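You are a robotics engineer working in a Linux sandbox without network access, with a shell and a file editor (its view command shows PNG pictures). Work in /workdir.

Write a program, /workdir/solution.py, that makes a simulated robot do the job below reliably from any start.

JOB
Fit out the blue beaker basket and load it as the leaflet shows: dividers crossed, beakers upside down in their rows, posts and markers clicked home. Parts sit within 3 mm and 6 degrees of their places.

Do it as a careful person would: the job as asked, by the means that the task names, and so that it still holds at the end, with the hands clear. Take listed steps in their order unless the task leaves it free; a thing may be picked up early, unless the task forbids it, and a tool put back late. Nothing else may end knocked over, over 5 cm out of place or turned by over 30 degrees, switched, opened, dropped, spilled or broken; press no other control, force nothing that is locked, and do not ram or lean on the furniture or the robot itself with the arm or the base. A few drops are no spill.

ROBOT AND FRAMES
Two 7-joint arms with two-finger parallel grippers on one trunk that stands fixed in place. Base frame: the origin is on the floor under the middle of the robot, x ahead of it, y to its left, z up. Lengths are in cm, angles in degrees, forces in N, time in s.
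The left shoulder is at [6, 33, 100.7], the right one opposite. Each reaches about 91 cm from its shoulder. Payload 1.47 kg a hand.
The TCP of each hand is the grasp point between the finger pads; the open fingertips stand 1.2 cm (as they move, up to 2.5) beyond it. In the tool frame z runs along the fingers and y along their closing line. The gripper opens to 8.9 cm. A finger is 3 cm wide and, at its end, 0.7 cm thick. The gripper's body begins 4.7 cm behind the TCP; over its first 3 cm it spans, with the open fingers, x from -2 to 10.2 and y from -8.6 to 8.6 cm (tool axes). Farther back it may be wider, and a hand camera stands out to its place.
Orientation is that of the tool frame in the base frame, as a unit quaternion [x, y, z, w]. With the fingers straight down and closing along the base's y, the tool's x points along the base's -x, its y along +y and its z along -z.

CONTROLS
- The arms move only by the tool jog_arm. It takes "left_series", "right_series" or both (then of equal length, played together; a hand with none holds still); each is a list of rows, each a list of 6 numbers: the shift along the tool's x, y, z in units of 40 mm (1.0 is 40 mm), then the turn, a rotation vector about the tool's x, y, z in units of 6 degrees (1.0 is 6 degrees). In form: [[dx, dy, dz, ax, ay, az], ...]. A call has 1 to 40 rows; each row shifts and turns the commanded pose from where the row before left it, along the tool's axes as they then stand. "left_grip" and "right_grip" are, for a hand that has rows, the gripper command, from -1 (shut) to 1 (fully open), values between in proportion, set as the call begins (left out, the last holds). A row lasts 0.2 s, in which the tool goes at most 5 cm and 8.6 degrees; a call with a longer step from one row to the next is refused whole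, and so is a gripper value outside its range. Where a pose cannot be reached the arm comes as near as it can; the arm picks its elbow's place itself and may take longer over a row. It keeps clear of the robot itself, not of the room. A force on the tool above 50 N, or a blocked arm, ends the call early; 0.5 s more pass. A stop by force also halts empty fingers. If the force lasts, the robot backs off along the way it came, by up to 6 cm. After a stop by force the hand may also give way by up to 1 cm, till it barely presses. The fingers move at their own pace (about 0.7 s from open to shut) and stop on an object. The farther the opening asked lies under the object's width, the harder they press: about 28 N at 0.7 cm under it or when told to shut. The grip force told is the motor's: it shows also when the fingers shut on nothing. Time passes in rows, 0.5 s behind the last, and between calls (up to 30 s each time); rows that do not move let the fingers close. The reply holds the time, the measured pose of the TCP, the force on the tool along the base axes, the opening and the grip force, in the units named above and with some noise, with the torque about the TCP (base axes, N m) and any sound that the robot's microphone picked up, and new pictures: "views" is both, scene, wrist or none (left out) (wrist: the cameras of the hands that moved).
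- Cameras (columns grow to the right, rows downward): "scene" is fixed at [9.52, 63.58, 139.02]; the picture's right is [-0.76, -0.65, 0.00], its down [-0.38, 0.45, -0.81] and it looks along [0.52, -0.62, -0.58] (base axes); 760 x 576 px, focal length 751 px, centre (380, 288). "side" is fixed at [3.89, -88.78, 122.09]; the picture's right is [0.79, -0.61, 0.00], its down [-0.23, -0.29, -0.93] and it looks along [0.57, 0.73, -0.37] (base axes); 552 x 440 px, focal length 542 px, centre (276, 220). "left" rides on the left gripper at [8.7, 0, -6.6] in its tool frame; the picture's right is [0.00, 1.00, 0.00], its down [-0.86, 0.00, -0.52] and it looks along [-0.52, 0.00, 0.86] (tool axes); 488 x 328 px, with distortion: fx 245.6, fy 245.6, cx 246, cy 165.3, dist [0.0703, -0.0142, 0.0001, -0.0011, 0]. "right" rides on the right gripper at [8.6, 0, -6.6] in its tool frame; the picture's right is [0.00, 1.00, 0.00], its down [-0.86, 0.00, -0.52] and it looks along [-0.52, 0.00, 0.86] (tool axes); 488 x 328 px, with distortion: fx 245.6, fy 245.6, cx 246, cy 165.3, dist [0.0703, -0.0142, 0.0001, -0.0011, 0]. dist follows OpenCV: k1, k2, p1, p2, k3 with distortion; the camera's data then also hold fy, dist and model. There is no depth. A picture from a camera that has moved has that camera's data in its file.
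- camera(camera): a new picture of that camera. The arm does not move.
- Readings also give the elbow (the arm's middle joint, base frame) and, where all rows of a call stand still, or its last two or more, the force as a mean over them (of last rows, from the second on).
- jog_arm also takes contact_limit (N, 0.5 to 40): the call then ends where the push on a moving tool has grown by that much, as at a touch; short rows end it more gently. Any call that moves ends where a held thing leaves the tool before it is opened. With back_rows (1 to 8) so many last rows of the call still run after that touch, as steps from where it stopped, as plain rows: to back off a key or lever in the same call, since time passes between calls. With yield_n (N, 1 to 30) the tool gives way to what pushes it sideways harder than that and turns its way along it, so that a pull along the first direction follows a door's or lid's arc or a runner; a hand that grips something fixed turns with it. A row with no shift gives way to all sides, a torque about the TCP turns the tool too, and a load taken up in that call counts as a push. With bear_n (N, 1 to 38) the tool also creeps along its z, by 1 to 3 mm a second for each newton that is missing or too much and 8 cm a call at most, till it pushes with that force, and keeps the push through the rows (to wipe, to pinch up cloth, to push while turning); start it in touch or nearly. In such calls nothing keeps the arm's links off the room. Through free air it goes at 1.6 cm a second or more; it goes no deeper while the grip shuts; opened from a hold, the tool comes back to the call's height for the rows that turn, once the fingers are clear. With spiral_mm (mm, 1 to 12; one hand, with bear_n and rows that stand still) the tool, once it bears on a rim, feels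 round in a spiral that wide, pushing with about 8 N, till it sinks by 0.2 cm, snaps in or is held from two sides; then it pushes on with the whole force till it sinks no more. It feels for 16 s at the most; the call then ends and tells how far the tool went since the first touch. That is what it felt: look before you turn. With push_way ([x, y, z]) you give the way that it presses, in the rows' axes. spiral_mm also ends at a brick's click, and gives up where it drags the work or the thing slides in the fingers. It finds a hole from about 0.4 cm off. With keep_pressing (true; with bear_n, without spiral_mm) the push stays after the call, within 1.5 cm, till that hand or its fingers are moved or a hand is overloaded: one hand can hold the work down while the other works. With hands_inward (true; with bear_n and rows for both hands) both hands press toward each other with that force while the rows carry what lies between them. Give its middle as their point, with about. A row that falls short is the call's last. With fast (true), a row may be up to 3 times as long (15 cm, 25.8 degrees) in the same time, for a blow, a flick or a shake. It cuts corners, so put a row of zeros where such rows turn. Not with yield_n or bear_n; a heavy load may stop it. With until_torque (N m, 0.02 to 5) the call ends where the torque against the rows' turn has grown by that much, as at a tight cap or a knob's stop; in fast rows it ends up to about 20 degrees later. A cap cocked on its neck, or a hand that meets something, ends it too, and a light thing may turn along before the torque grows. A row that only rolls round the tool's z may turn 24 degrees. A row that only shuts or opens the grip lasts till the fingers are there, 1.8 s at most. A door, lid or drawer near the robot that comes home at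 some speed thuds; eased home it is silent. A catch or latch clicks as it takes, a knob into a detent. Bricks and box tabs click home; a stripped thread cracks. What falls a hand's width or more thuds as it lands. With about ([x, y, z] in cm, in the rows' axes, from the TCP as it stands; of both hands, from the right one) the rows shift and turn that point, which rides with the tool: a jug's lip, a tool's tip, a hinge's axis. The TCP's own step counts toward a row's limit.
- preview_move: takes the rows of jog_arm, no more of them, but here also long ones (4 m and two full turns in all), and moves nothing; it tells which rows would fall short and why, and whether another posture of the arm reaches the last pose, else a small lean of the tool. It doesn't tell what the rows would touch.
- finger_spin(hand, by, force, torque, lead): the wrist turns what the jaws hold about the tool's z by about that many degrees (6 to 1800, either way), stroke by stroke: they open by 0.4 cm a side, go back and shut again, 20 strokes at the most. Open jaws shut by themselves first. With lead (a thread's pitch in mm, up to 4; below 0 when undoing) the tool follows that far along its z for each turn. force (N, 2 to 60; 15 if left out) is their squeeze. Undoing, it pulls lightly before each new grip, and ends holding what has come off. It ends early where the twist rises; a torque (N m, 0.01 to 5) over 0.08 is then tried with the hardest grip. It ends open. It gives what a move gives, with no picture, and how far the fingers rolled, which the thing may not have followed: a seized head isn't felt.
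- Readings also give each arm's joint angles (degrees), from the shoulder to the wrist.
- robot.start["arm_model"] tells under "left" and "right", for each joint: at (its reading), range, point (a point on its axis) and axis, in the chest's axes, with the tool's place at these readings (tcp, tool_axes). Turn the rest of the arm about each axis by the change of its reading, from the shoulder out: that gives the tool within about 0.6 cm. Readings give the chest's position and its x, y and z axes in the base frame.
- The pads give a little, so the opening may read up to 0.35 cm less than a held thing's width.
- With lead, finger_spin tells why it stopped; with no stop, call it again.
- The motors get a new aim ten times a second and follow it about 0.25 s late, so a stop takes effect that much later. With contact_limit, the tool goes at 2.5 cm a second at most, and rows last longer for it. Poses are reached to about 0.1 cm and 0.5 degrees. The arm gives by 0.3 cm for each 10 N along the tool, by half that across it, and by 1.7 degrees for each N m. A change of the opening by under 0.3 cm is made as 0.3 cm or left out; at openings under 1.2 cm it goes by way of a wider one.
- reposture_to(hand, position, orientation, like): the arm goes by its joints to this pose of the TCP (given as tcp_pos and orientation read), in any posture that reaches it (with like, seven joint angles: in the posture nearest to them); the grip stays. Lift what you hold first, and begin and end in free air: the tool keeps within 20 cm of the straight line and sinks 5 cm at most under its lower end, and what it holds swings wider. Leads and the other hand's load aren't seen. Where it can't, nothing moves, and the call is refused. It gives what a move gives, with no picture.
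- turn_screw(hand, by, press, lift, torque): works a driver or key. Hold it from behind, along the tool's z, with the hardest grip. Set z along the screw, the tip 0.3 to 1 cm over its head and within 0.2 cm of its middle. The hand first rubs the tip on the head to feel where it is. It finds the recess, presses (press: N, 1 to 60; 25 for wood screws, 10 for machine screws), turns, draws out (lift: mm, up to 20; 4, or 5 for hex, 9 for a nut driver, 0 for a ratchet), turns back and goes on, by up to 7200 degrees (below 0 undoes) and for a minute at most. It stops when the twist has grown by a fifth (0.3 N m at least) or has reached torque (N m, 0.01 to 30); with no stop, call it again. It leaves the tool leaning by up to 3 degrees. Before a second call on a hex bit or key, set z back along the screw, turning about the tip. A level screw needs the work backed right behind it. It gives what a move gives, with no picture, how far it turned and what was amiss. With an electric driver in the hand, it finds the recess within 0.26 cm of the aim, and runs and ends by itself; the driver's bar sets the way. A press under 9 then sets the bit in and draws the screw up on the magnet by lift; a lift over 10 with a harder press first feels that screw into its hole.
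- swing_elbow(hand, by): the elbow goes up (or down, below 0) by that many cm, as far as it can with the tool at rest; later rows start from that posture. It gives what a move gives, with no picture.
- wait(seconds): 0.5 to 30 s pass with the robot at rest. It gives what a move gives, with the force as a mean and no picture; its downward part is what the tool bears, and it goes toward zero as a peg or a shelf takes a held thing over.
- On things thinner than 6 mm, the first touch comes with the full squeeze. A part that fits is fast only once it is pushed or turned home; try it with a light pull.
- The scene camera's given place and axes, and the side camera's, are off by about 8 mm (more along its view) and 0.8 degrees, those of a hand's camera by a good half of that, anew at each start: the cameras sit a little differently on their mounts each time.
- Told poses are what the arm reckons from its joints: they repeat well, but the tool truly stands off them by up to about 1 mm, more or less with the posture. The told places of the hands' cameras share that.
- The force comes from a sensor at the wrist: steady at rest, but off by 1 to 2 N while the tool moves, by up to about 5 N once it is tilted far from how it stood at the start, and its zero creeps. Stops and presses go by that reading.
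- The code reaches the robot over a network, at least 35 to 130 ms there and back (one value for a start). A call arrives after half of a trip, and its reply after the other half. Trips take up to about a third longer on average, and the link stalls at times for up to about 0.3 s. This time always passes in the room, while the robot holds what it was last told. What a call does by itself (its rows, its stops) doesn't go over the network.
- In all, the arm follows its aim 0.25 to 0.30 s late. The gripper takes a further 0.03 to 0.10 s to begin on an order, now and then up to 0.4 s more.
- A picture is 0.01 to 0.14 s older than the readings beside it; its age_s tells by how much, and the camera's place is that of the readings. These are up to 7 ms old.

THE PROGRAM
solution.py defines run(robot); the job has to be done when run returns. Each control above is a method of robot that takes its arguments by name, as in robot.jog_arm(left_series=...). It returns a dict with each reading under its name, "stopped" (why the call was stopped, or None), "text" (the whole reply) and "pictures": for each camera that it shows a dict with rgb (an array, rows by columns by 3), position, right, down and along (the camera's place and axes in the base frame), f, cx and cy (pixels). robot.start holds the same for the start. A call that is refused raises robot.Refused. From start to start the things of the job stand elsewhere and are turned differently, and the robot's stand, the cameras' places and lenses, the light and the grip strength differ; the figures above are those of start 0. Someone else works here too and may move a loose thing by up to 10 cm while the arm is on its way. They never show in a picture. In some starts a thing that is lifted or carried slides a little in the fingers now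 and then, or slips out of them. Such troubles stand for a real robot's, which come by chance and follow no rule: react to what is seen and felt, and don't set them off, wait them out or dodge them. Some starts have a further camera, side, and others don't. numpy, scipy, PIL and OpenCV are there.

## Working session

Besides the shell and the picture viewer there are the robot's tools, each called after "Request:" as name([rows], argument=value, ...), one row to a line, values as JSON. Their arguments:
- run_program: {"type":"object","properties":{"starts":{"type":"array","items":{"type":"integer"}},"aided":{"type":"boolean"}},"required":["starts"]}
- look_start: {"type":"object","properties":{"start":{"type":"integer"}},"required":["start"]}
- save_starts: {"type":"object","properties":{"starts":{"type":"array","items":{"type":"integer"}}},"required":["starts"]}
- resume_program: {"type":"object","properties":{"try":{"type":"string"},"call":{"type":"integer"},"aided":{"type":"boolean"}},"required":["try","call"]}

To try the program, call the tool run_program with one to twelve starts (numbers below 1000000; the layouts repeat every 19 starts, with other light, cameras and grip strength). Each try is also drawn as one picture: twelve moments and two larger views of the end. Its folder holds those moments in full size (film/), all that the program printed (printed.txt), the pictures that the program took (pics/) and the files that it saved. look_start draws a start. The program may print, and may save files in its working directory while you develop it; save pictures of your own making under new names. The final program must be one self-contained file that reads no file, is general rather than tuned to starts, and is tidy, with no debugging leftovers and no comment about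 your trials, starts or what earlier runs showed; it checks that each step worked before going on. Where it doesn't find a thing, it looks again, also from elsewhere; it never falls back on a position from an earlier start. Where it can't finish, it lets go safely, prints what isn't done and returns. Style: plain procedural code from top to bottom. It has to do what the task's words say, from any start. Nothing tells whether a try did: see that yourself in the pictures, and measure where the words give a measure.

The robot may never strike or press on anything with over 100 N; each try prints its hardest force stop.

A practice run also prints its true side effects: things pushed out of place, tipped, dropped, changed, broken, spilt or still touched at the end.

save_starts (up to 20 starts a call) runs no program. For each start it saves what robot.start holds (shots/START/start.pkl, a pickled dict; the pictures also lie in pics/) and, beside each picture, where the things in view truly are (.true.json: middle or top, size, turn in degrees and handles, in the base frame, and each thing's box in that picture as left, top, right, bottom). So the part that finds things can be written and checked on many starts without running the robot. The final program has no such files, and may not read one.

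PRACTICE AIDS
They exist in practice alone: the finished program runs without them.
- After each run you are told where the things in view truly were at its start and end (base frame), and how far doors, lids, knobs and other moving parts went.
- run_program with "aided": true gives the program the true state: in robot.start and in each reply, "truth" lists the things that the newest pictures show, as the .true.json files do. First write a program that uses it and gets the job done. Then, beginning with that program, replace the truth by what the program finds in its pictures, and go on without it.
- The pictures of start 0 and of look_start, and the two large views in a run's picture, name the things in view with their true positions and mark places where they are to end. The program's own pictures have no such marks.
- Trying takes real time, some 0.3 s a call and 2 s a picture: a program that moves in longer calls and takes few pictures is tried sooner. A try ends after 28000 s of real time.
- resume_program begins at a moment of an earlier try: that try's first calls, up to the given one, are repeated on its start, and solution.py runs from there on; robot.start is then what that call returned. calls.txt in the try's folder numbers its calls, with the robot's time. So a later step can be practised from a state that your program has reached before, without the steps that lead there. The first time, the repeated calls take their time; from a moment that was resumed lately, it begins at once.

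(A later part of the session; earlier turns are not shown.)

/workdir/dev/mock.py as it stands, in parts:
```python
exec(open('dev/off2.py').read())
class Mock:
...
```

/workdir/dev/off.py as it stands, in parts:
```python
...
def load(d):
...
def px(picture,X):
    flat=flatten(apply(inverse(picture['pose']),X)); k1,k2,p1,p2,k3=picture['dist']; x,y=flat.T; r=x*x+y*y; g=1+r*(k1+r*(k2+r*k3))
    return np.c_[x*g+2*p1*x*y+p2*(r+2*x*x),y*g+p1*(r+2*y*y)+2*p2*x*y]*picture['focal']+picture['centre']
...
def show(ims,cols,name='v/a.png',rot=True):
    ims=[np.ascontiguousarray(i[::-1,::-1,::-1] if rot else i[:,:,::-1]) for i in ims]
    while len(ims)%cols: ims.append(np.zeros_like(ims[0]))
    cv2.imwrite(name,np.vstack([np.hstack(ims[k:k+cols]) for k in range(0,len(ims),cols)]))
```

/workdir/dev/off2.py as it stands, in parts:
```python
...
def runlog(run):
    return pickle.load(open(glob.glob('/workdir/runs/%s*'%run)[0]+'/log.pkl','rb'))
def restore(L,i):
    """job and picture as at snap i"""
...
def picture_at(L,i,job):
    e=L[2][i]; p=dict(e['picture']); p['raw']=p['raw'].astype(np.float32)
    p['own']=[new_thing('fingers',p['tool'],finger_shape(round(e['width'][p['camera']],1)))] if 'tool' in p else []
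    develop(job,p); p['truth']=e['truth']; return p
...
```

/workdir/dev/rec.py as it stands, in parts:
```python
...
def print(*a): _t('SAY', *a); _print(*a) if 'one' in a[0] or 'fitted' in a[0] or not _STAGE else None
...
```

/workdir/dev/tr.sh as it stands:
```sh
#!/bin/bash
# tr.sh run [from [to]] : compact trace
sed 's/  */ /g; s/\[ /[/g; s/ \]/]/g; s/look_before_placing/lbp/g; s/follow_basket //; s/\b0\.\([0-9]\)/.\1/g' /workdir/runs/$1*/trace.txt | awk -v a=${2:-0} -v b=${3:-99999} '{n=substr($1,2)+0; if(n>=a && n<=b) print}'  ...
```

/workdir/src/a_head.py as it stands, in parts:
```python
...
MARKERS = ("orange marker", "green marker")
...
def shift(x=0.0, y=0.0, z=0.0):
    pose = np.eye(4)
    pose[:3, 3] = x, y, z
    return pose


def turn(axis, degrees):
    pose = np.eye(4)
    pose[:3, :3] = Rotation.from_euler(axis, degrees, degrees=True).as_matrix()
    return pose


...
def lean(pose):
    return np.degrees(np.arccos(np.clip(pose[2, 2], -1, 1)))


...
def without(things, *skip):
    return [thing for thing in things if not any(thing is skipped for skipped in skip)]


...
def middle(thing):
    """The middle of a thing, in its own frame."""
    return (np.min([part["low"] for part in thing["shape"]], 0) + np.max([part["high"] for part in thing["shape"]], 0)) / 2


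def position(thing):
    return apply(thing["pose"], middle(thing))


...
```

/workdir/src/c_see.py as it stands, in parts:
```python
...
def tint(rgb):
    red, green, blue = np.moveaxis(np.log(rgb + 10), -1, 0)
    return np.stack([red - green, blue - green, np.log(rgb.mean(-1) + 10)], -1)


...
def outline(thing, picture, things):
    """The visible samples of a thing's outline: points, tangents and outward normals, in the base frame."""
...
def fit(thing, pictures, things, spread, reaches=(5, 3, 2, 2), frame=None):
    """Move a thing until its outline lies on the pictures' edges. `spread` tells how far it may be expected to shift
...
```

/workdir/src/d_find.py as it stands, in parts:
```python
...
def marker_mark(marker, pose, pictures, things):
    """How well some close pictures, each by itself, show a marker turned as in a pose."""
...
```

```bash
cd /workdir; for r in 2 3 7 9 14 18; do echo "== $r"; dev/tr.sh 014_start$r/ 2>/dev/null | grep -E 'SAY|STAGED|TAKE.*marker|settled' | cut -c1-150; done 2>&1 | head -5; sed -i 's#runs/\$1\*/trace.txt#runs/$1/trace.txt#' dev/tr.sh;  for r in 2 3 7 9 14 18; do echo "== $r"; dev/tr.sh 014_start$r | grep -E 'SAY|STAGED|TAKE.*marker|settled' | cut -c1-150; done
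```

```text
== 2
== 3
== 7
== 9
== 14
== 2
[408 645s] TAKE orange marker left tilt 5->4 yaw -120->-179 w 2.0 cost 2.1(.5) from [37.2 38.3 75.2] to [43.5 -2. 77.]
[420 664s] STAGED DROP orange marker [37.2 38.4 83.2]
[420 664s] SAY orange marker: lost
[466 755s] settled [37.21 38.37 75.12] [0. 0. 1.] 
[466 755s] TAKE orange marker left tilt 4->5 yaw -130->-179 w 2.0 cost 1.9(.5) from [37.2 38.4 75.1] to [43.5 -2.1 77.]
[487 795s] TAKE green marker left tilt 4->5 yaw 180->-179 w 2.0 cost 1.7(.5) from [38.7 10. 75.1] to [43.4 12. 77.]
[500 816s] STAGED DROP green marker [43.6 12. 82.]
[500 816s] SAY green marker: lost
[553 918s] SAY green marker: not found
[600 1015s] SAY green marker: not found
[648 1112s] SAY green marker: not found
[712 1246s] SAY Not done: green marker
== 3
[308 468s] STAGED DROP steel beaker [63.9 31.7 89.1]
[308 468s] SAY steel beaker: lost
[349 561s] settled [68.72 44.17 77.58] [.7 .71 .04] T [-.08 .07 -.02] tilt 92/92
[352 570s] SAY steel beaker: stopped in row 8 (left hand): the arm was blocked; the commanded pose is now the measured one
[391 658s] settled [68.76 44.09 77.66] [.71 .7 .03] T [-.04 -.01 .06] tilt 92/92
[398 663s] SAY steel beaker: no clear way within reach
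[437 749s] settled [68.77 44.13 77.51] [.7 .71 .05] T [-.03 .03 -.09] tilt 92/93
[566 979s] TAKE orange marker left tilt 4->5 yaw -150->-180 w 2.0 cost 2.0(.5) from [34. 19.8 75.1] to [38.3 -1.9 77.]
[581 1002s] STAGED DROP orange marker [35.3 .8 81.5]
[581 1002s] SAY orange marker: lost
[658 1159s] settled [38.52 -2.84 75.08] [-.02 1. 0.] 
[676 1202s] TAKE orange marker left tilt 0->0 yaw 91->180 w 2.0 cost 2.1(.0) from [38.5 -2.8 75.1] to [45.8 -12.1 75.]
[685 1218s] SAY orange marker: lost
[741 1324s] settled [38.01 -2.71 74.69] [.21 .98 0.] 
[757 1356s] SAY orange marker: out of reach
[811 1463s] settled [37.96 -2.89 74.89] [0. -1. 0.] 
[811 1463s] SAY orange marker: out of reach
[864 1573s] settled [37.97 -2.84 75.02] [-.01 1. 0.] 
[864 1573s] SAY orange marker: out of reach
[935 1717s] settled [37.94 -2.9 75.01] [0. -1. 0.] 
[935 1717s] SAY orange marker: out of reach
[1100 2004s] TAKE green marker right tilt 5->5 yaw -170->-179 w 2.0 cost 1.7(.5) from [34. 13.9 75.2] to [37.4 11.8 77.]
[1154 2099s] SAY Not done: orange marker
== 7
[174 279s] SAY red beaker: lost
[327 534s] STAGED DROP steel beaker [55. 10.7 88.2]
[327 534s] SAY steel beaker: lost
[377 652s] settled [53.16 13.17 79.19] [-.81 .01 .59] T [.06 -.03 .09] tilt 126/126
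[502 874s] TAKE orange marker left tilt 4->4 yaw 0->1 w 2.0 cost 1.7(.5) from [42.9 2.6 75.2] to [48.5 -2.1 77.]
[514 892s] STAGED DROP orange marker [44.9 1.5 79.2]
[514 892s] SAY orange marker: lost
[573 1008s] settled [43.08 2.66 75.16] [0. 0. 1.] 
[573 1008s] TAKE orange marker right tilt 9->10 yaw 10->1 w 2.0 cost 1.4(.5) from [43.1 2.7 75.2] to [48.6 -1.9 77.]
[604 1065s] TAKE green marker left tilt 4->5 yaw -140->-179 w 2.0 cost 2.1(.5) from [43. 42.2 75.2] to [48.4 12.1 77.]
[619 1091s] STAGED DROP green marker [44.9 29. 79.9]
[619 1091s] SAY green marker: lost
[667 1176s] SAY green marker: not found
[714 1269s] SAY green marker: not found
[763 1372s] SAY green marker: not found
[848 1535s] SAY Not done: green marker
== 9
[418 650s] TAKE orange marker left tilt 4->5 yaw 180->0 w 2.0 cost 2.4(.5) from [31.5 41.8 75.2] to [38.2 2.8 77.]
[432 673s] STAGED DROP orange marker [34.8 37.3 86.1]
[432 673s] SAY orange marker: lost
[480 757s] SAY orange marker: not found
[528 852s] SAY orange marker: not found
[575 945s] SAY orange marker: not found
[623 1042s] TAKE green marker left tilt 4->5 yaw 180->-180 w 2.0 cost 2.3(.5) from [42.6 30.4 75.4] to [38. 16.7 77.]
[674 1140s] SAY green marker: lost
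[734 1268s] settled [35.44 20.58 75.05] [-.65 .76 0.] 
[752 1294s] TAKE green marker right tilt 43->45 yaw -49->180 w 2.0 cost 4.7(.5) from [35.4 20.6 75.] to [40.2 15.9 77.]
[776 1349s] SAY green marker: no click
[830 1454s] settled [38.92 19.58 75.02] [-.06 -1. 0.] 
[849 1482s] TAKE green marker left tilt 18->14 yaw 86->30 w 2.0 cost 3.0(.8) from [38.9 19.6 75.] to [49.5 31.9 75.4]
[867 1522s] SAY green marker: laid down
[911 1610s] settled [48.44 31.42 75.44] [-.86 -.5 0.] 
[929 1637s] TAKE green marker right tilt 30->60 yaw -150->-1 w 2.0 cost 5.5(.0) from [48.4 31.4 75.4] to [40.3 16.1 77.]
[965 1708s] SAY Not done: orange marker
== 14
[305 456s] STAGED DROP steel beaker [49.4 2. 85.3]
[305 456s] SAY steel beaker: lost
[356 571s] settled [49.47 8.62 79.45] [-0. .9 .43] T [-.03 .02 .05] tilt 115/116
[491 796s] TAKE orange marker right tilt 9->10 yaw 0->0 w 2.0 cost 1.8(.5) from [39.9 21.5 75.7] to [43.3 -7. 77.]
[505 823s] STAGED DROP orange marker [39.9 17.8 79.2]
[505 823s] SAY orange marker: lost
[562 932s] settled [39.73 20.94 75.73] [0. 0. 1.] 
[562 932s] TAKE orange marker right tilt 10->10 yaw 20->0 w 2.0 cost 1.6(.5) from [39.7 20.9 75.7] to [43.2 -6.9 77.]
[584 976s] TAKE green marker right tilt 10->10 yaw 20->0 w 2.0 cost 1.9(.5) from [37.2 32.1 75.2] to [43.2 7.2 77.]
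[597 998s] STAGED DROP green marker [39.9 28.9 79.5]
[597 998s] SAY green marker: lost
[642 1085s] settled [37.44 31.56 75.12] [0. 0. 1.] 
[642 1085s] TAKE green marker right tilt 9->10 yaw 10->0 w 2.0 cost 1.7(.5) from [37.4 31.6 75.1] to [43.1 7.2 77.]
[681 1158s] SAY The basket is fitted out and loaded.
== 18
[159 255s] STAGED DROP red beaker [49.4 15.1 88.1]
[159 255s] SAY red beaker: lost
[211 372s] settled [49.32 24.26 77.05] [-.05 1. -.07] T [.02 -.04 .05] tilt 86/86
[490 834s] SAY post: the fingers met something
[599 1022s] TAKE orange marker right tilt 5->5 yaw 0->0 w 2.0 cost 2.8(.5) from [23.3 31.3 74.7] to [27.4 -11.6 77.]
[606 1026s] SAY orange marker: no clear way within reach
[649 1108s] settled [23.3 31.36 75.] [0. 0. 1.] 
[649 1108s] TAKE orange marker right tilt 4->5 yaw -150->-180 w 2.0 cost 2.3(.5) from [23.3 31.4 75.] to [27.4 -11.5 77.]
[672 1157s] TAKE green marker right tilt 4->5 yaw -170->-180 w 2.0 cost 1.6(.5) from [22.7 1.2 75.2] to [27.3 2.6 77.]
[685 1177s] STAGED DROP green marker [27.3 2.6 82.1]
[685 1177s] SAY green marker: lost
[743 1296s] settled [22.87 1.35 75.13] [0. 0. 1.] 
[743 1296s] TAKE green marker left tilt 9->10 yaw 170->180 w 2.0 cost 1.4(.5) from [22.9 1.3 75.1] to [27.4 2.6 77.]
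[781 1365s] SAY The basket is fitted out and loaded.
```

```bash
cd /workdir; dev/tr.sh 014_start7 604 720 | grep -v known | cut -c1-170 | head -60
```

```text
[604 1065s] done put None
[604 1065s] WORK green marker 1
[604 1065s] TAKE green marker left tilt 4->5 yaw -140->-179 w 2.0 cost 2.1(.5) from [43. 42.2 75.2] to [48.4 12.1 77.]
[612 1080s] pic 97 left take
[612 1080s] fit take green marker q .90 [-.09 -.11 0. 0. 0. -0.] 
[614 1085s] grip l 1.96 28.0
[619 1091s] ! jog_arm {'heard': 'thud, thud, thud'}
[619 1091s] grip l .0 22.4
[619 1091s] STAGED DROP green marker [44.9 29. 79.9]
[619 1091s] glide <genexpr> l STOP err [-3.42 16.62 -2.19] F [-.2 -.5 -.1] w .0
[619 1091s] travel carry left the held thing left the tool [47.57 12.05 84.43]
[619 1091s] TROUBLE put lost
[619 1091s] SAY green marker: lost
[621 1094s] FORGET recover green marker [44.9 29. 79.9]
[638 1124s] pics look_again [98, 99, 100, 101]
[638 1124s] fit basket q .55 [-0. -.03 0. 0. 0. -.05] T [-.05 .02 .02] tilt 0/0
[638 1124s] fit basket q .55 [0. -0. 0. 0. 0. -0.] T [-.05 .02 .02] tilt 0/0
[650 1150s] pics look_around [102, 103, 104]
[650 1150s] fallen green marker pics [102, 103, 104, 98, 99, 100, 101] near [44.9 29. 79.9] 22
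[650 1150s] .00 [76.1 12.4 76.] [.22 -.07 -.97] 
[650 1150s] .00 [76. 11.9 75.9] [-.31 .01 .95] 
[650 1150s] .00 [76.1 12.4 76.] [-.22 .07 .97] 
[667 1176s] pics look_again [105, 106, 107, 108, 109]
[667 1176s] fallen green marker pics [102, 103, 104, 98, 99, 100, 101, 105, 106, 107, 108, 109] near [44.9 29. 79.9] 200
[667 1176s] .00 [67.9 -3.5 91.3] [-.48 .6 .64] 
[667 1176s] .00 [67.9 -3.6 91.3] [.49 -.6 -.64] 
[667 1176s] .00 [67.8 -3.3 91.5] [.33 -.68 -.66] 
[667 1176s] WORK green marker 2
[667 1176s] SAY green marker: not found
[681 1206s] pics look_again [110, 111, 112, 113]
[681 1206s] fit basket q .55 [.01 -.01 0. 0. 0. -.05] T [-.04 .01 .02] tilt 0/0
[681 1206s] fit basket q .55 [-0. -0. 0. 0. 0. 0.] T [-.04 .01 .02] tilt 0/0
[697 1242s] pics look_around [114, 115, 116, 117]
[697 1242s] fallen green marker pics [114, 115, 116, 117, 110, 111, 112, 113] near [44.9 29. 79.9] 22
[714 1269s] pics look_again [118, 119, 120, 121, 122]
[714 1269s] fallen green marker pics [114, 115, 116, 117, 110, 111, 112, 113, 118, 119, 120, 121, 122] near [44.9 29. 79.9] 200
[714 1269s] .00 [58.9 10.6 78.6] [.7 .54 .47] 
[714 1269s] .00 [57.6 15.4 78.4] [-.91 .41 -.1] 
[714 1269s] .00 [59.1 10.6 79.] [-.71 -.54 -.46] 
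[714 1269s] WORK green marker 5
[714 1269s] SAY green marker: not found
```

View /workdir/runs/014_start7/film.png

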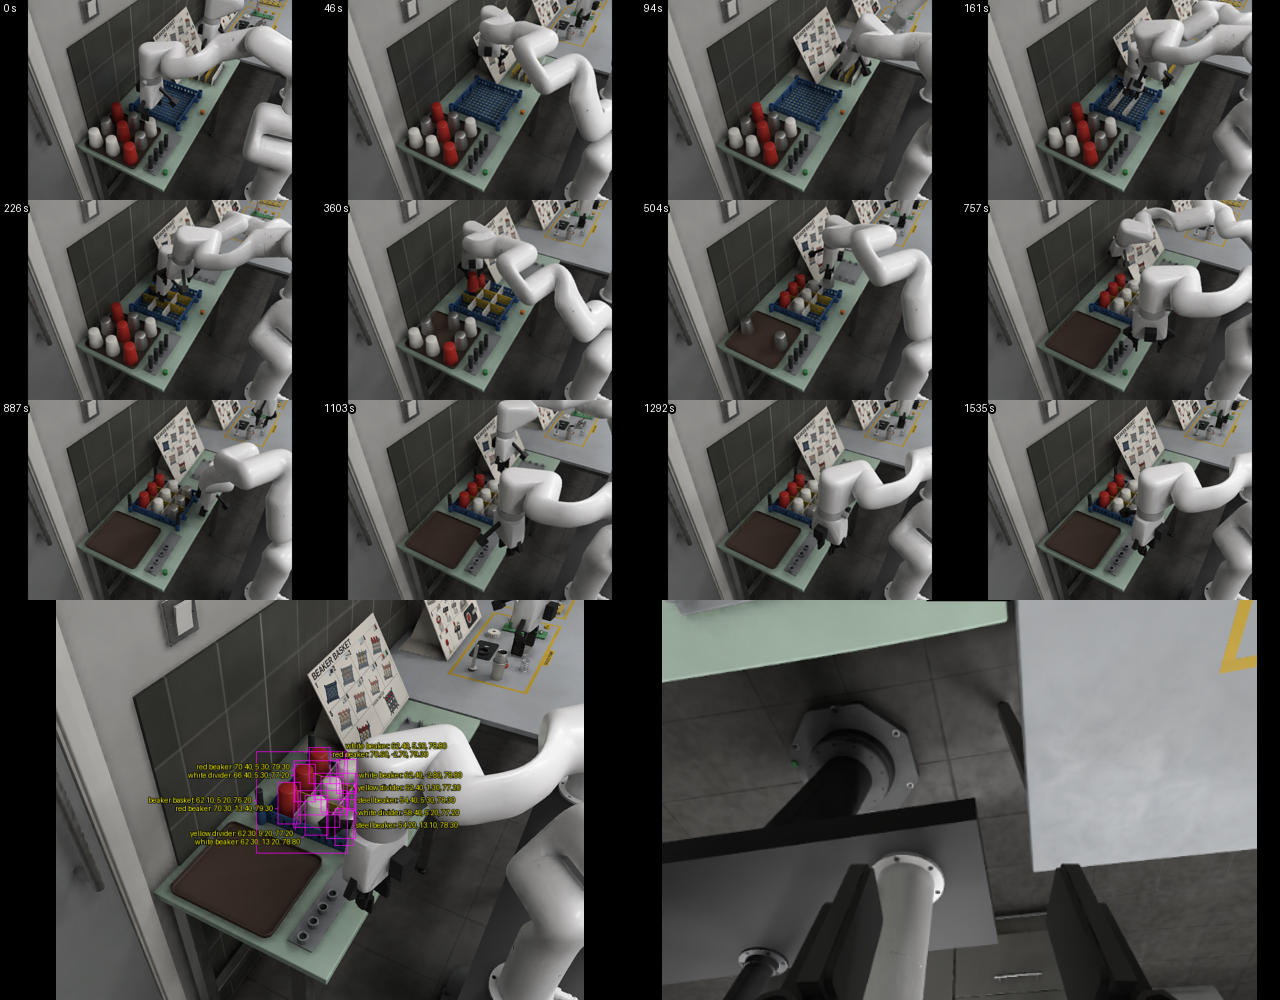

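```bash
cd /workdir; dev/tr.sh 014_start9 623 680 | grep -v known | cut -c1-170 | head -70
```

```text
[623 1042s] pics look_again [109, 110, 111, 112, 113]
[623 1042s] fallen orange marker pics [105, 106, 107, 108, 101, 102, 103, 104, 109, 110, 111, 112, 113] near [34.8 37.3 86.1] 200
[623 1042s] .10 [58.9 14.4 78.9] [.02 -.22 -.98] 
[623 1042s] .09 [58.8 14.4 78.8] [-.06 -.22 -.97] 
[623 1042s] .09 [59.2 14.5 79.1] [-.49 -.47 -.73] 
[623 1042s] WORK green marker 1
[623 1042s] TAKE green marker left tilt 4->5 yaw 180->-180 w 2.0 cost 2.3(.5) from [42.6 30.4 75.4] to [38. 16.7 77.]
[630 1064s] pic 114 left take
[630 1064s] fit take green marker q .61 [-.09 .12 0. 0. 0. 0.] 
[632 1069s] grip l 1.89 28.1
[637 1074s] pic 115 left lbp
[637 1074s] fit basket q .71 [0. .06 0. 0. 0. .06] T [-.04 .01 -.03] tilt 0/0
[637 1074s] fit measure_in_hand green marker q .66 [.35 0. -.04 -.01 .41 0.] 
[638 1078s] glide lead l 10 STOP err [-.06 -.02 1.08] F [-.4 -.1 -.3] w 1.89
[638 1078s] SEAT False off [-.07 -.01 1.38] F [-.4 -.1 -.3] []
[641 1079s] pic 116 left lbp
[641 1079s] fit basket q .68 [.01 -.01 0. 0. 0. -.02] T [-.03 -0. -.03] tilt 0/0
[641 1079s] fit measure_in_hand green marker q .70 [.08 -0. -.08 0. .1 -.01] 
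[642 1083s] glide lead l 10 STOP err [.08 .05 1.17] F [-1. .4 1.6] w 1.89
[642 1083s] SEAT False off [.08 .06 1.47] F [-1. .4 1.6] []
[645 1084s] pic 117 left lbp
[645 1084s] fit basket q .66 [-.02 -.02 0. 0. 0. -.09] T [-.05 -.02 -.03] tilt 0/0
[648 1093s] pic 118 right lbp
[648 1093s] fit measure_in_hand green marker q .67 [-.13 0. .12 -.01 .22 0.] 
[649 1096s] glide lead l 10 STOP err [-.06 -.02 1.02] F [-.3 .1 .1] w 1.89
[650 1112s] ! jog_arm {'stopped': 'it sank and bears again, or is held from two sides', 'the left tool went since the first touch': '[-.37, -.2, -1.02]'}
[651 1114s] glide click_home l err [.09 -.01 .51] F [-7.1 2.5 13.2] w 1.76
[652 1115s] glide click_home l err [.48 -.21 .91] F [-8.1 3.8 25.9] w 1.76
[653 1116s] glide click_home l err [.55 -.28 1.31] F [-13.1 6.5 38.9] w 1.76
[653 1116s] SEAT False off [.24 -.5 .31] F [-13.1 6.5 38.9] []
[657 1119s] pic 119 left lbp
[657 1119s] fit basket q .15 [-.14 -.15 0. 0. 0. .35] T [-2.09 .33 -.03] tilt 0/0
[657 1119s] rim .13
[659 1119s] pic 120 right lbp
[659 1119s] fit basket q .27 [.06 -.38 0. 0. 0. -1.47] T [-1.89 .1 -.03] tilt 0/0
[659 1119s] rim .30
[659 1119s] fit find_basket_again basket q .11 [.11 -.02 0. 0. 0. -.89] T [-.84 .45 -.03] tilt 0/0
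[659 1119s] fit find_basket_again basket q .09 [.05 .03 0. 0. 0. -.99] T [-1.65 -.47 -.03] tilt 0/0
[659 1119s] fit find_basket_again basket q .15 [-.29 -.12 0. 0. 0. -1.61] T [.01 -.88 -.03] tilt 0/0
[659 1119s] fit find_basket_again basket q .16 [-.01 -.18 0. 0. 0. .44] T [.04 .81 -.03] tilt 0/0
[659 1119s] fit find_basket_again basket q .09 [-0. -.03 0. 0. 0. .08] T [-.45 -.31 -.03] tilt 0/0
[659 1119s] fit find_basket_again basket q .12 [.03 -.06 0. 0. 0. .53] T [.08 2.43 -.03] tilt 0/0
[659 1119s] fit basket q .43 [-0. -.05 0. 0. 0. -.04] T [.04 .76 -.03] tilt 0/0
[659 1119s] rim .46
[659 1119s] fit measure_in_hand green marker q .61 [.16 -0. .31 -.01 .05 -.01] 
[662 1121s] pic 121 left lbp
[662 1121s] fit basket q .31 [-.04 .02 0. 0. 0. .07] T [0. .78 -.03] tilt 0/0
[662 1121s] rim .36
[665 1122s] pic 122 right lbp
[665 1122s] fit basket q .39 [-.06 .05 0. 0. 0. .14] T [-.02 .81 -.03] tilt 0/0
[665 1122s] rim .43
[665 1122s] fit basket q .38 [0. -0. 0. 0. 0. -.01] T [-.02 .81 -.03] tilt 0/0
[665 1122s] rim .42
[665 1122s] fit measure_in_hand green marker q .64 [.03 -0. -.03 -.01 -.08 -.01] 
[666 1126s] glide lead l 10 STOP err [.25 .01 .89] F [-.6 .8 1.1] w 1.72
[667 1130s] ! jog_arm {'stopped': 'the held thing left the tool', 'the left tool went since the first touch': '[-.55, .22, -.38]'}
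[668 1132s] glide click_home l err [.04 -.04 .02] F [-.2 0. -.3] w .0
[669 1133s] glide click_home l err [.01 -.04 0.] F [-.3 -.1 -.2] w .0
[670 1135s] glide click_home l err [.08 -.04 .21] F [-.1 .7 4.5] w .0
[671 1136s] glide click_home l err [.1 -.14 .3] F [-2.6 -1.6 5.9] w .0
[672 1137s] glide click_home l err [.24 -.14 .66] F [-7.1 1.2 18.2] w .0
[673 1139s] glide click_home l err [.58 -.28 1.03] F [-6.9 4.5 30.4] w .0
[673 1139s] SEAT False off [.43 .01 -.78] F [-6.9 4.5 30.4] []
[674 1140s] TROUBLE put lost
[674 1140s] SAY green marker: lost
[676 1142s] FORGET recover green marker [40.5 17.3 77.4]
```

```bash
cd /workdir; dev/tr.sh 014_start18 478 494 | grep -v known | cut -c1-170 | head -30;  dev/tr.sh 014_start18 530 545 | grep -v known | cut -c1-170 | head -30; dev/tr.sh 014_start18 599 608 | cut -c1-170; echo;  dev/tr.sh 014_start3 349 353 | cut -c1-170;  dev/tr.sh 014_start3 391 399 | cut -c1-170; dev/tr.sh 014_start3 437 470 | cut -c1-170
```

```text
[479 819s] done put None
[479 819s] WORK post 1
[479 819s] TAKE post right tilt 0->0 yaw 100->71 w 1.9 cost .3(.0) from [27.6 21.9 79.1] to [54.1 8.8 76.]
[484 827s] ! preview_move {'right hand would fall short': "row 4, 5, 6, 7, 8, 9, 10 (row 4: the arm would meet the robot's body; short by 3.7 cm and 4.0 degrees; another 
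[485 827s] ! preview_move {'right hand would fall short': "row 4, 5, 6, 7, 8, 9, 10 (row 4: the arm would meet the robot's body; short by 1.9 cm and 3.0 degrees; another 
[488 831s] pic 76 right take
[488 831s] fit take post q .71 [.05 .1 0. 0. 0. 0.] 
[489 833s] ! jog_arm {'right hand out of reach, approached as far as the arm can': "row 6 (row 6: the arm would meet the robot's body; short by .3 cm and .0 degrees)"}
[489 833s] glide take r 4 STOP err [-.06 -.08 4.39] F [-.4 -.8 0.] w 3.23
[490 834s] TROUBLE take the fingers met something
[490 834s] SAY post: the fingers met something
[490 834s] FORGET recover post [27.7 22. 79.1]
[530 913s] pics look_around [81, 82, 83, 84]
[530 913s] upright post 1 [27.7 21.9 74.6]
[530 913s] WORK post 2
[530 913s] TAKE post right tilt 0->0 yaw -70->-100 w 1.9 cost .4(.0) from [27.7 26.1 79.1] to [54.4 8.7 76.]
[536 928s] pic 85 right take
[536 928s] fit take post q .82 [.08 -.14 0. 0. 0. -0.] 
[538 934s] grip r 1.89 26.8
[544 941s] pic 86 right lbp
[544 941s] fit basket q .80 [.01 .01 0. 0. 0. .07] T [-.04 -.04 -.02] tilt 0/0
[544 941s] fit measure_in_hand post q .81 [.12 -.03 -.04 .29 .86 -.02] 
[545 945s] glide lead r 10 err [-.05 -.12 .23] F [-.3 0. -.6] w 1.89
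[599 1022s] done put None
[599 1022s] WORK orange marker 1
[599 1022s] TAKE orange marker right tilt 5->5 yaw 0->0 w 2.0 cost 2.8(.5) from [23.3 31.3 74.7] to [27.4 -11.6 77.]
[601 1026s] ! preview_move {'right hand would fall short': 'row 9, 10 (row 9: the arm would meet the other arm; short by 2.1 cm and 4.0 degrees; no clear posture reaches 
[602 1026s] ! preview_move {'right hand would fall short': 'row 8, 9, 10 (row 8: the arm would meet the other arm; short by 2.6 cm and 5.0 degrees; no clear posture reach
[603 1026s] ! preview_move {'right hand would fall short': 'row 9, 10 (row 9: the arm would meet the other arm; short by .8 cm and 1.0 degrees; no clear posture reaches t
[604 1026s] ! preview_move {'right hand would fall short': 'row 8, 9, 10 (row 8: the arm would meet the other arm; short by .4 cm and 1.0 degrees; no clear posture reache
[605 1026s] ! preview_move {'right hand would fall short': 'row 9, 10 (row 9: the arm would meet the other arm; short by 3.1 cm and 1.0 degrees; no clear posture reaches 
[606 1026s] ! preview_move {'right hand would fall short': 'row 5, 6, 7, 8, 9, 10 (row 5: the arm would meet the other arm; short by 2.7 cm and 6.0 degrees; no clear post
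[606 1026s] travel take right no clear way within reach [22.47 31.3 83.41]
[606 1026s] TROUBLE take no clear way within reach
[606 1026s] SAY orange marker: no clear way within reach
[606 1026s] FORGET recover orange marker [23.3 31.3 74.7]

[349 561s] pics look_around [55, 56, 57]
[349 561s] fallen steel beaker pics [55, 56, 57, 52, 53, 54] near [68.8 44.2 77.5] 9.6
[349 561s] .53 [68.7 44.2 77.6] [.7 .71 .04] T [-.08 .07 -.02] tilt 92/92
[349 561s] .53 [68.7 44.2 77.6] [.7 .71 .04] T [-.07 .07 -.02] tilt 92/92
[349 561s] .53 [68.7 44.2 77.6] [.7 .71 .04] T [-.07 .08 -.03] tilt 92/92
[349 561s] settled [68.72 44.17 77.58] [.7 .71 .04] T [-.08 .07 -.02] tilt 92/92
[349 561s] WORK steel beaker 2
[349 561s] TAKE steel beaker left tilt 39->60 yaw 44->-100 w 6.1 cost 6.6(.4) from [68.7 44.2 77.6] to [57.6 42.8 74.4]
[352 570s] ! jog_arm {'stopped': 'the arm was blocked', 'the left wrist leant on something, up to 25 N': ''}
[352 570s] glide <genexpr> l STOP err [-1.31 -.97 .33] F [-.2 .3 .1] w 7.4
[352 570s] travel take left arm was blocked; the commanded pose is now the measured one [66.33 46.93 83.81]
[352 570s] TROUBLE take stopped in row 8 (left hand): the arm was blocked; the commanded pose is now the measured one
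[352 570s] SAY steel beaker: stopped in row 8 (left hand): the arm was blocked; the commanded pose is now the measured one
[352 570s] FORGET recover steel beaker [68.7 44.2 77.6]
[391 658s] pics look_around [65, 66, 67]
[391 658s] fallen steel beaker pics [65, 66, 67, 62, 63, 64] near [68.8 44.1 77.5] 9.6
[391 658s] .56 [68.8 44.1 77.7] [.71 .7 .03] T [-.04 -.01 .06] tilt 92/92
[391 658s] .55 [68.8 44.1 77.6] [.71 .7 .04] T [-.03 -.01 .04] tilt 92/92
[391 658s] .55 [68.8 44.1 77.7] [.71 .7 -.01] T [-.04 -0. .1] tilt 92/90
[391 658s] settled [68.76 44.09 77.66] [.71 .7 .03] T [-.04 -.01 .06] tilt 92/92
[391 658s] WORK steel beaker 3
[391 658s] TAKE steel beaker left tilt 41->60 yaw 44->-100 w 6.1 cost 10.4(.4) from [68.8 44.1 77.7] to [57.6 42.8 74.4]
[393 663s] ! preview_move {'left hand would fall short': 'row 6, 7, 8, 9, 10 (row 6: joint 1, 7 at its end (1 is at the shoulder); short by 1.1 cm and 6.0 degrees; anothe
[394 663s] ! preview_move {'left hand would fall short': 'row 6, 7, 8, 9, 10 (row 6: joint 1, 7 at its end (1 is at the shoulder); short by .9 cm and 6.0 degrees; another
[395 663s] ! preview_move {'left hand would fall short': 'row 4, 5, 6, 7, 8, 9, 10 (row 4: joint 1, 7 at its end (1 is at the shoulder); short by .5 cm and 4.0 degrees; a
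[396 663s] ! preview_move {'left hand would fall short': 'row 5, 6, 7, 8, 9 (row 5: joint 1, 7 at its end (1 is at the shoulder); short by .6 cm and 2.0 degrees; another 
[397 663s] ! preview_move {'left hand would fall short': 'row 5, 6, 7, 8, 9, 10 (row 5: joint 1, 7 at its end (1 is at the shoulder); short by .4 cm and 2.0 degrees; anot
[398 663s] ! preview_move {'left hand would fall short': 'row 4, 5, 6, 7, 8, 9, 10 (row 4: joint 1, 7 at its end (1 is at the shoulder); short by .8 cm and 5.0 degrees; a
[398 663s] travel take left no clear way within reach [66.27 47.12 83.71]
[398 663s] TROUBLE take no clear way within reach
[398 663s] SAY steel beaker: no clear way within reach
[398 663s] FORGET recover steel beaker [68.8 44.1 77.7]
[437 749s] pics look_around [75, 76, 77]
[437 749s] fallen steel beaker pics [75, 76, 77, 72, 73, 74] near [68.8 44.1 77.5] 9.6
[437 749s] .57 [68.8 44.1 77.5] [.7 .71 .05] T [-.03 .03 -.09] tilt 92/93
[437 749s] .57 [68.8 44.1 77.5] [.7 .71 .05] T [-.03 .03 -.09] tilt 92/93
[437 749s] .57 [68.8 44.1 77.5] [.7 .71 .05] T [-.04 .03 -.09] tilt 92/93
[437 749s] settled [68.77 44.13 77.51] [.7 .71 .05] T [-.03 .03 -.09] tilt 92/93
[437 749s] WORK steel beaker 4
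[437 749s] TAKE steel beaker left tilt 18->18 yaw 45->45 w 6.1 cost 2.3(.4) from [68.8 44.1 77.5] to relay
[442 761s] pic 78 left take
[442 761s] fit take steel beaker q .76 [0. .05 .04 -.43 .34 .07] T [-.03 .08 -.05] tilt 92/93
[444 767s] grip l 5.96 28.6
[445 769s] PASS False (np.float64(1.3), array([-.97, 0. , 1.68]), array([-.36, 0. , 8.03]))
[453 786s] pic 79 left hand_over
[454 786s] pic 80 right hand_over
[454 786s] fit measure_in_hand steel beaker q .84 [-.05 .03 -.04 -.01 .38 -.07] T [.01 -.02 .03] tilt 119/119
[456 791s] grip r 4.8 27.6
[460 800s] done hand_over None
[465 806s] pic 81 right lbp
[465 806s] fit basket q .46 [.02 -.03 0. 0. 0. .03] T [-.01 .03 -.02] tilt 0/0
[465 806s] fit measure_in_hand steel beaker q .82 [.07 -.01 .06 .08 -.35 .02] T [.01 -.02 .09] tilt 180/180
[466 809s] glide lead r 4 err [.05 -.02 -.16] F [.8 1.9 -1.2] w 4.8
[467 811s] glide lead r 3 STOP err [.13 -.04 .87] F [.6 1.9 .2] w 4.8
[468 812s] glide lead r 4 err [.01 -.1 -.01] F [.6 1.9 -.6] w 4.8
[469 813s] glide lead r 3 STOP err [-.04 0. .87] F [.8 1.9 -.1] w 4.8
[470 814s] glide lead r 4 err [.04 -.06 .01] F [.4 1.7 -1.1] w 4.8
```

```bash
cd /workdir; ls shots | tr '\n' ' '; ls shots/9; for d in runs/0{08,09,10,11,14}_*; do echo $d $(grep -m2 -h 'upright.*marker' $d/trace.txt | sed 's/\[[0-9]* [0-9]*s\] upright//'); done
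```

```text
0 1 10 11 12 13 14 15 16 17 18 2 3 4 5 6 7 8 9 pics
start.pkl
runs/008_start19
runs/008_start20
runs/008_start24
runs/008_start30
runs/008_start35
runs/008_start37
runs/009_start0
runs/010_start19 orange marker 1 [43.7 3.8 74. ] green marker 1 [43.5 15.7 74.7]
runs/010_start30 orange marker 1 [48.3 40.7 73.9] green marker 1 [56.9 24.6 74.2]
runs/010_start35 orange marker 1 [32.4 0.3 73.9] green marker 1 [33.6 10.5 74. ]
runs/010_start37 orange marker 1 [23.3 31.3 73.8] green marker 1 [22.8 1.2 74.1]
runs/011_start30 orange marker 1 [48.2 40.6 74. ] green marker 1 [56.8 24.5 74.4]
runs/011_start35 orange marker 1 [32.3 0.2 73.9] green marker 1 [33.6 10.4 74.1]
runs/011_start40 orange marker 1 [37.4 38.2 74. ] green marker 1 [38.7 10.1 74. ]
runs/011_start41 orange marker 1 [34.1 19.7 74. ] green marker 1 [34. 13.9 74. ]
runs/011_start45 orange marker 1 [42.8 2.6 73.9] green marker 1 [42.9 42. 74.2]
runs/011_start47 orange marker 1 [31.6 42. 73.9] green marker 1 [42.6 30.7 74.2]
runs/014_start14 orange marker 1 [39.9 21.6 74.6] green marker 1 [37.2 32.1 74.1]
runs/014_start18 orange marker 1 [23.2 31.4 73.6] green marker 1 [22.9 1.2 74.2]
runs/014_start2 orange marker 1 [37.2 38.3 74.1] green marker 1 [38.7 10. 74. ]
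runs/014_start3 orange marker 1 [34. 19.7 74. ] green marker 1 [34. 13.9 74. ]
runs/014_start7 orange marker 1 [42.9 2.6 74.1] green marker 1 [42.9 42. 74.1]
runs/014_start9 orange marker 1 [31.5 41.8 74.1] green marker 1 [42.6 30.5 74.3]grep: runs/009_start0/trace.txt: No such file or directory
```

```bash
cd /workdir; cat > dev/u9.py <<'E'
exec(open('dev/off2.py').read())
ims=[]
for n in range(19):
    s=pickle.load(open('shots/%d/start.pkl'%n,'rb'))
    for kind in MARKERS:
        best=None
        for c,shot in s['pictures'].items():
            rgb=shot['rgb'].astype(np.float32)
            t=tint(rgb)
            m=((t[...,0]<-0.35)&(t[...,1]<-0.2)&(t[...,2]>3.6)) if 'green' in kind else ((t[...,0]>0.4)&(t[...,0]<0.85)&(t[...,1]<-0.35)&(t[...,2]>4))
            k,lab,st,ce=cv2.connectedComponentsWithStats(m.astype(np.uint8))
            for j in range(1,k):
                if 25<st[j,4]<900 and st[j,2]<35 and st[j,3]<35 and st[j,4]>0.5*st[j,2]*st[j,3] and c!='side' and (best is None or st[j,4]>best[0]): best=(st[j,4],c,ce[j])
        im=np.zeros((40,40,3),np.uint8)
        if best:
            u,v=best[2].round().astype(int); im=np.pad(s['pictures'][best[1]]['rgb'],((50,50),(50,50),(0,0)))[30+v:70+v,30+u:70+u]
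        im=cv2.resize(im,None,fx=4,fy=4,interpolation=cv2.INTER_CUBIC); cv2.putText(im,'%d %s'%(n,best and best[1]),(4,14),0,.45,(255,255,0),1); ims.append(im)
show(ims,8,rot=False)
E
python dev/u9.py
```

```text
(no output)
```

View /workdir/v/a.png

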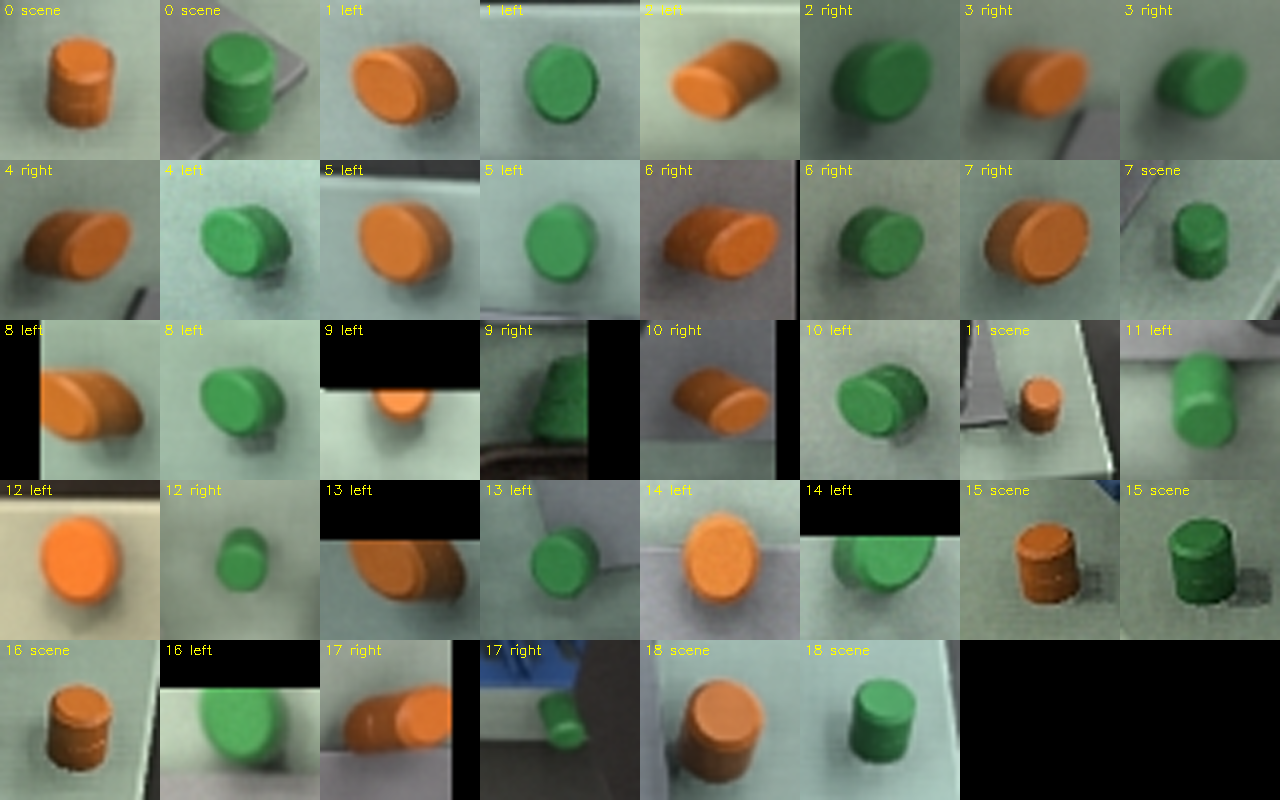

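```bash
cd /workdir; cat > dev/u10.py <<'E'
exec(open('dev/off2.py').read())
ims=[]
for run in ('014_start9','011_start30'):
    L=runlog(run); job,p=restore(L,12)
    t=[t for t in job['things'] if t['kind']=='green marker'][0]
    row=[]
    for i in range(11):
        p=picture_at(L,i,job); u,v=px(p,position(t)[None])[0].round().astype(int)
        if 10<u<478 and 10<v<318:
            im=np.pad(np.clip(p['rgb'],0,255).astype(np.uint8),((200,200),(200,200),(0,0)))[175+v:225+v,175+u:225+u]
            row.append(cv2.resize(im,None,fx=4,fy=4,interpolation=cv2.INTER_CUBIC))
    ims+=(row+[row[0]*0]*7)[:7]
show(ims,7,'v/b.png')
s=pickle.load(open('shots/17/start.pkl','rb'))
im=np.hstack([s['pictures']['scene']['rgb'],cv2.resize(s['pictures']['right']['rgb'],(640,430)).repeat(1,0).tolist()+np.zeros((146,640,3)).tolist()]).astype(np.uint8)
cv2.imwrite('v/a.png',np.vstack([cv2.imread('v/b.png'),im[:,:,::-1]]))
E
python dev/u10.py; ls runs/006_start17; cat runs/006_start17/printed.txt | grep -i marker | head
```

```text
calls.txt
film
film.png
log.pkl
pics
printed.txt
solution.py
```

View /workdir/v/a.png

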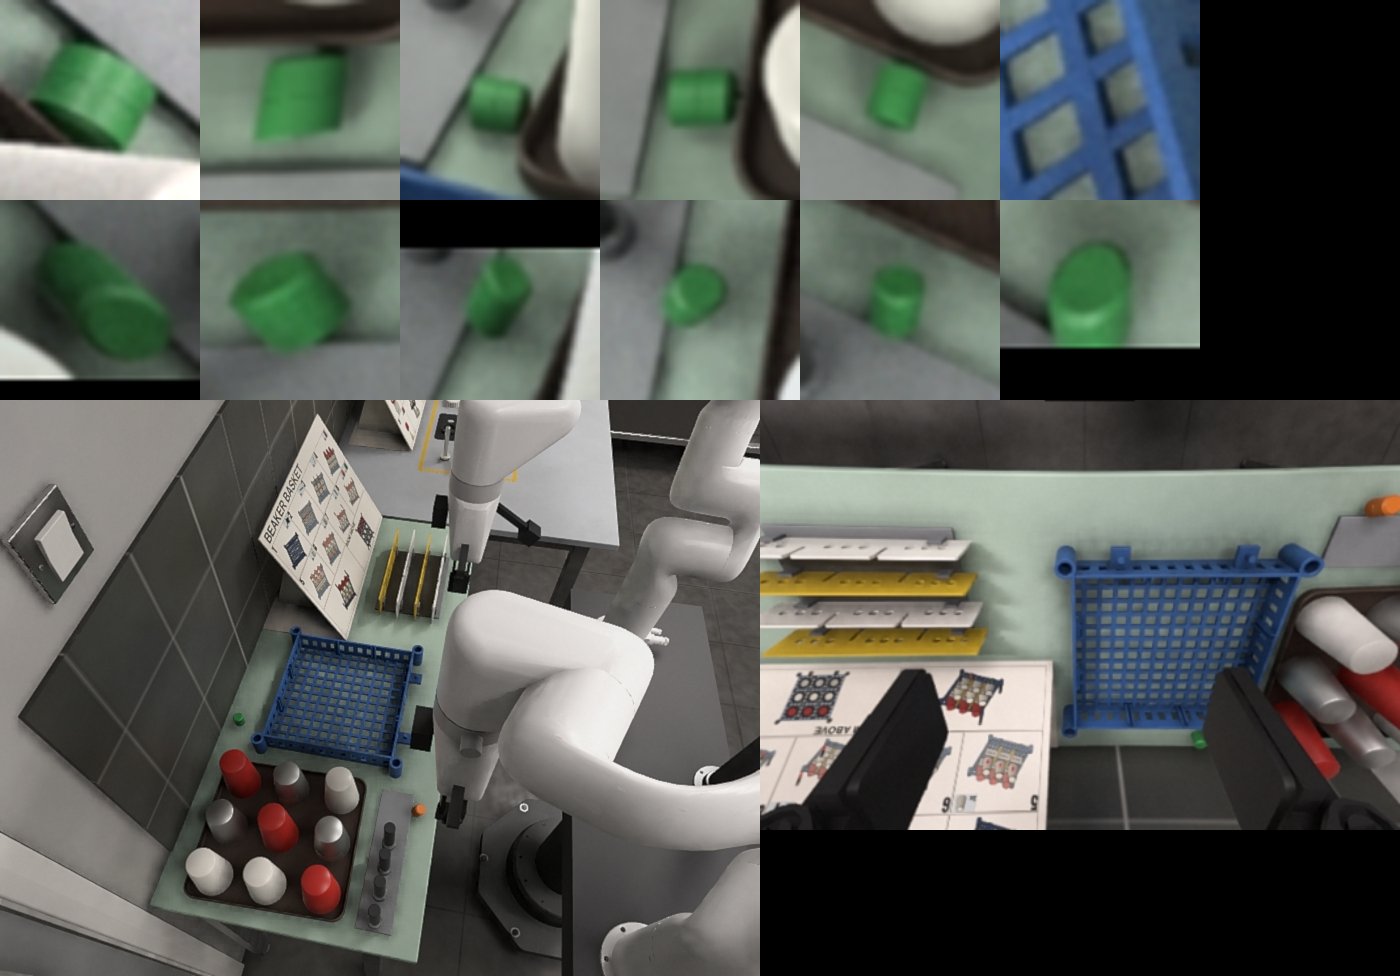

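```bash
cd /workdir; cat > dev/u11.py <<'E'
exec(open('dev/off2.py').read())
for d in sorted(glob.glob('runs/01[014]_*')):
    run=d[5:]; L=runlog(run); job,p=restore(L,11)
    pics=[picture_at(L,i,job) for i in range(11)]
    for kind in MARKERS:
        t=[t for t in job['things'] if t['kind']==kind][0]; o=without(job['things'],t)
        views=[p for p in pics if len(outline(t,p,o)[0])>30]
        t0=time.time()
        q=fit(t,views,o,(.3,.3,.3,0,0,0)); mu=marker_mark(t,t['pose'],views,o)
        ways=[(tip,yaw) for tip in (25,50,90) for yaw in range(0,360 if tip<90 else 180,30)]
        P=[shift(*position(t))@turn('z',y)@turn('y',tip)@shift(*-middle(t)) for tip,y in ways]
        m=np.array([marker_mark(t,x,views,o) for x in P]); k=m.argmax()
        tt={**t,'pose':P[k]}; q2=fit(tt,views,o,(.3,.3,.3,15,15,15),(3,2,2,2))
        print(run,int(run[9:])%19,kind[:3],len(views),'joint %.2f each %.2f | best other %.2f'%(q,mu,m[k]),ways[k],'free %.2f lean %.0f'%(q2,lean(tt['pose'])),position(tt),'t %.1f'%(time.time()-t0))
E
python dev/u11.py
```

```text
010_start19 0 ora 3 joint 0.78 each 0.82 | best other 0.67 (25, 180) free 0.78 lean 0 [43.77  3.77 75.27] t 0.7
010_start19 0 gre 4 joint 0.90 each 0.86 | best other 0.76 (25, 150) free 0.88 lean 2 [43.44 15.71 75.89] t 0.8
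010_start30 11 ora 2 joint 0.85 each 0.80 | best other 0.78 (50, 270) free 0.72 lean 56 [48.3  40.55 75.31] t 0.4
010_start30 11 gre 6 joint 0.61 each 0.65 | best other 0.91 (25, 0) free 0.92 lean 24 [56.78 24.63 75.4 ] t 1.4
010_start35 16 ora 4 joint 0.83 each 0.85 | best other 0.70 (25, 180) free 0.84 lean 2 [32.39  0.29 75.13] t 0.9
010_start35 16 gre 4 joint 0.84 each 0.85 | best other 0.77 (25, 150) free 0.87 lean 9 [33.52 10.5  75.11] t 0.8
010_start37 18 ora 2 joint 0.76 each 0.81 | best other 0.75 (25, 150) free 0.76 lean 2 [23.32 31.31 74.98] t 0.4
010_start37 18 gre 2 joint 0.82 each 0.83 | best other 0.70 (25, 180) free 0.83 lean 1 [22.76  1.25 75.31] t 0.5
011_start30 11 ora 2 joint 0.87 each 0.83 | best other 0.76 (50, 270) free 0.69 lean 56 [48.21 40.54 75.24] t 0.4
011_start30 11 gre 6 joint 0.62 each 0.65 | best other 0.91 (25, 0) free 0.90 lean 25 [56.75 24.62 75.46] t 1.4
011_start35 16 ora 3 joint 0.89 each 0.91 | best other 0.76 (25, 180) free 0.88 lean 3 [32.33  0.2  75.1 ] t 0.7
011_start35 16 gre 4 joint 0.77 each 0.84 | best other 0.74 (25, 150) free 0.80 lean 17 [33.56 10.38 75.22] t 0.8
011_start40 2 ora 3 joint 0.92 each 0.90 | best other 0.71 (25, 120) free 0.91 lean 1 [37.38 38.26 75.12] t 0.6
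011_start40 2 gre 4 joint 0.92 each 0.89 | best other 0.73 (25, 180) free 0.91 lean 2 [38.7  10.05 75.18] t 0.9
011_start41 3 ora 4 joint 0.83 each 0.87 | best other 0.74 (25, 180) free 0.84 lean 4 [34.11 19.72 75.22] t 0.9
011_start41 3 gre 4 joint 0.94 each 0.92 | best other 0.75 (25, 180) free 0.94 lean 2 [33.99 13.91 75.17] t 0.9
011_start45 7 ora 3 joint 0.79 each 0.74 | best other 0.63 (25, 120) free 0.79 lean 1 [42.8   2.57 75.03] t 0.7
011_start45 7 gre 2 joint 0.94 each 0.92 | best other 0.73 (50, 270) free 0.79 lean 51 [42.91 42.29 74.68] t 0.4
011_start47 9 ora 3 joint 0.94 each 0.92 | best other 0.79 (25, 120) free 0.93 lean 1 [31.58 42.   75.02] t 0.7
011_start47 9 gre 8 joint 0.61 each 0.62 | best other 0.74 (90, 0) free 0.76 lean 86 [42.73 30.81 75.07] t 1.8
014_start14 14 ora 5 joint 0.89 each 0.88 | best other 0.75 (25, 150) free 0.89 lean 2 [39.87 21.56 75.7 ] t 1.1
014_start14 14 gre 3 joint 0.92 each 0.93 | best other 0.77 (25, 120) free 0.91 lean 3 [37.18 32.06 75.17] t 0.7
014_start18 18 ora 2 joint 0.88 each 0.89 | best other 0.79 (25, 120) free 0.87 lean 2 [23.17 31.47 74.58] t 0.4
014_start18 18 gre 2 joint 0.82 each 0.86 | best other 0.78 (25, 180) free 0.82 lean 0 [22.86  1.24 75.29] t 0.5
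014_start2 2 ora 2 joint 0.94 each 0.97 | best other 0.80 (25, 120) free 0.94 lean 0 [37.2  38.29 75.05] t 0.4
014_start2 2 gre 3 joint 0.94 each 0.89 | best other 0.72 (25, 180) free 0.94 lean 0 [38.65 10.02 75.12] t 0.7
014_start3 3 ora 4 joint 0.79 each 0.84 | best other 0.70 (25, 180) free 0.79 lean 3 [34.06 19.71 75.08] t 0.9
014_start3 3 gre 4 joint 0.94 each 0.98 | best other 0.74 (25, 180) free 0.94 lean 2 [33.99 13.88 75.12] t 0.9
014_start7 7 ora 3 joint 0.82 each 0.83 | best other 0.74 (25, 30) free 0.69 lean 14 [42.71  2.58 75.18] t 0.7
014_start7 7 gre 2 joint 0.94 each 0.98 | best other 0.80 (25, 120) free 0.94 lean 1 [42.93 42.02 75.16] t 0.4
014_start9 9 ora 2 joint 0.94 each 0.98 | best other 0.78 (25, 150) free 0.93 lean 2 [31.52 41.81 75.16] t 0.4
014_start9 9 gre 6 joint 0.61 each 0.66 | best other 0.75 (90, 0) free 0.91 lean 88 [42.66 30.58 75.08] t 1.4
```

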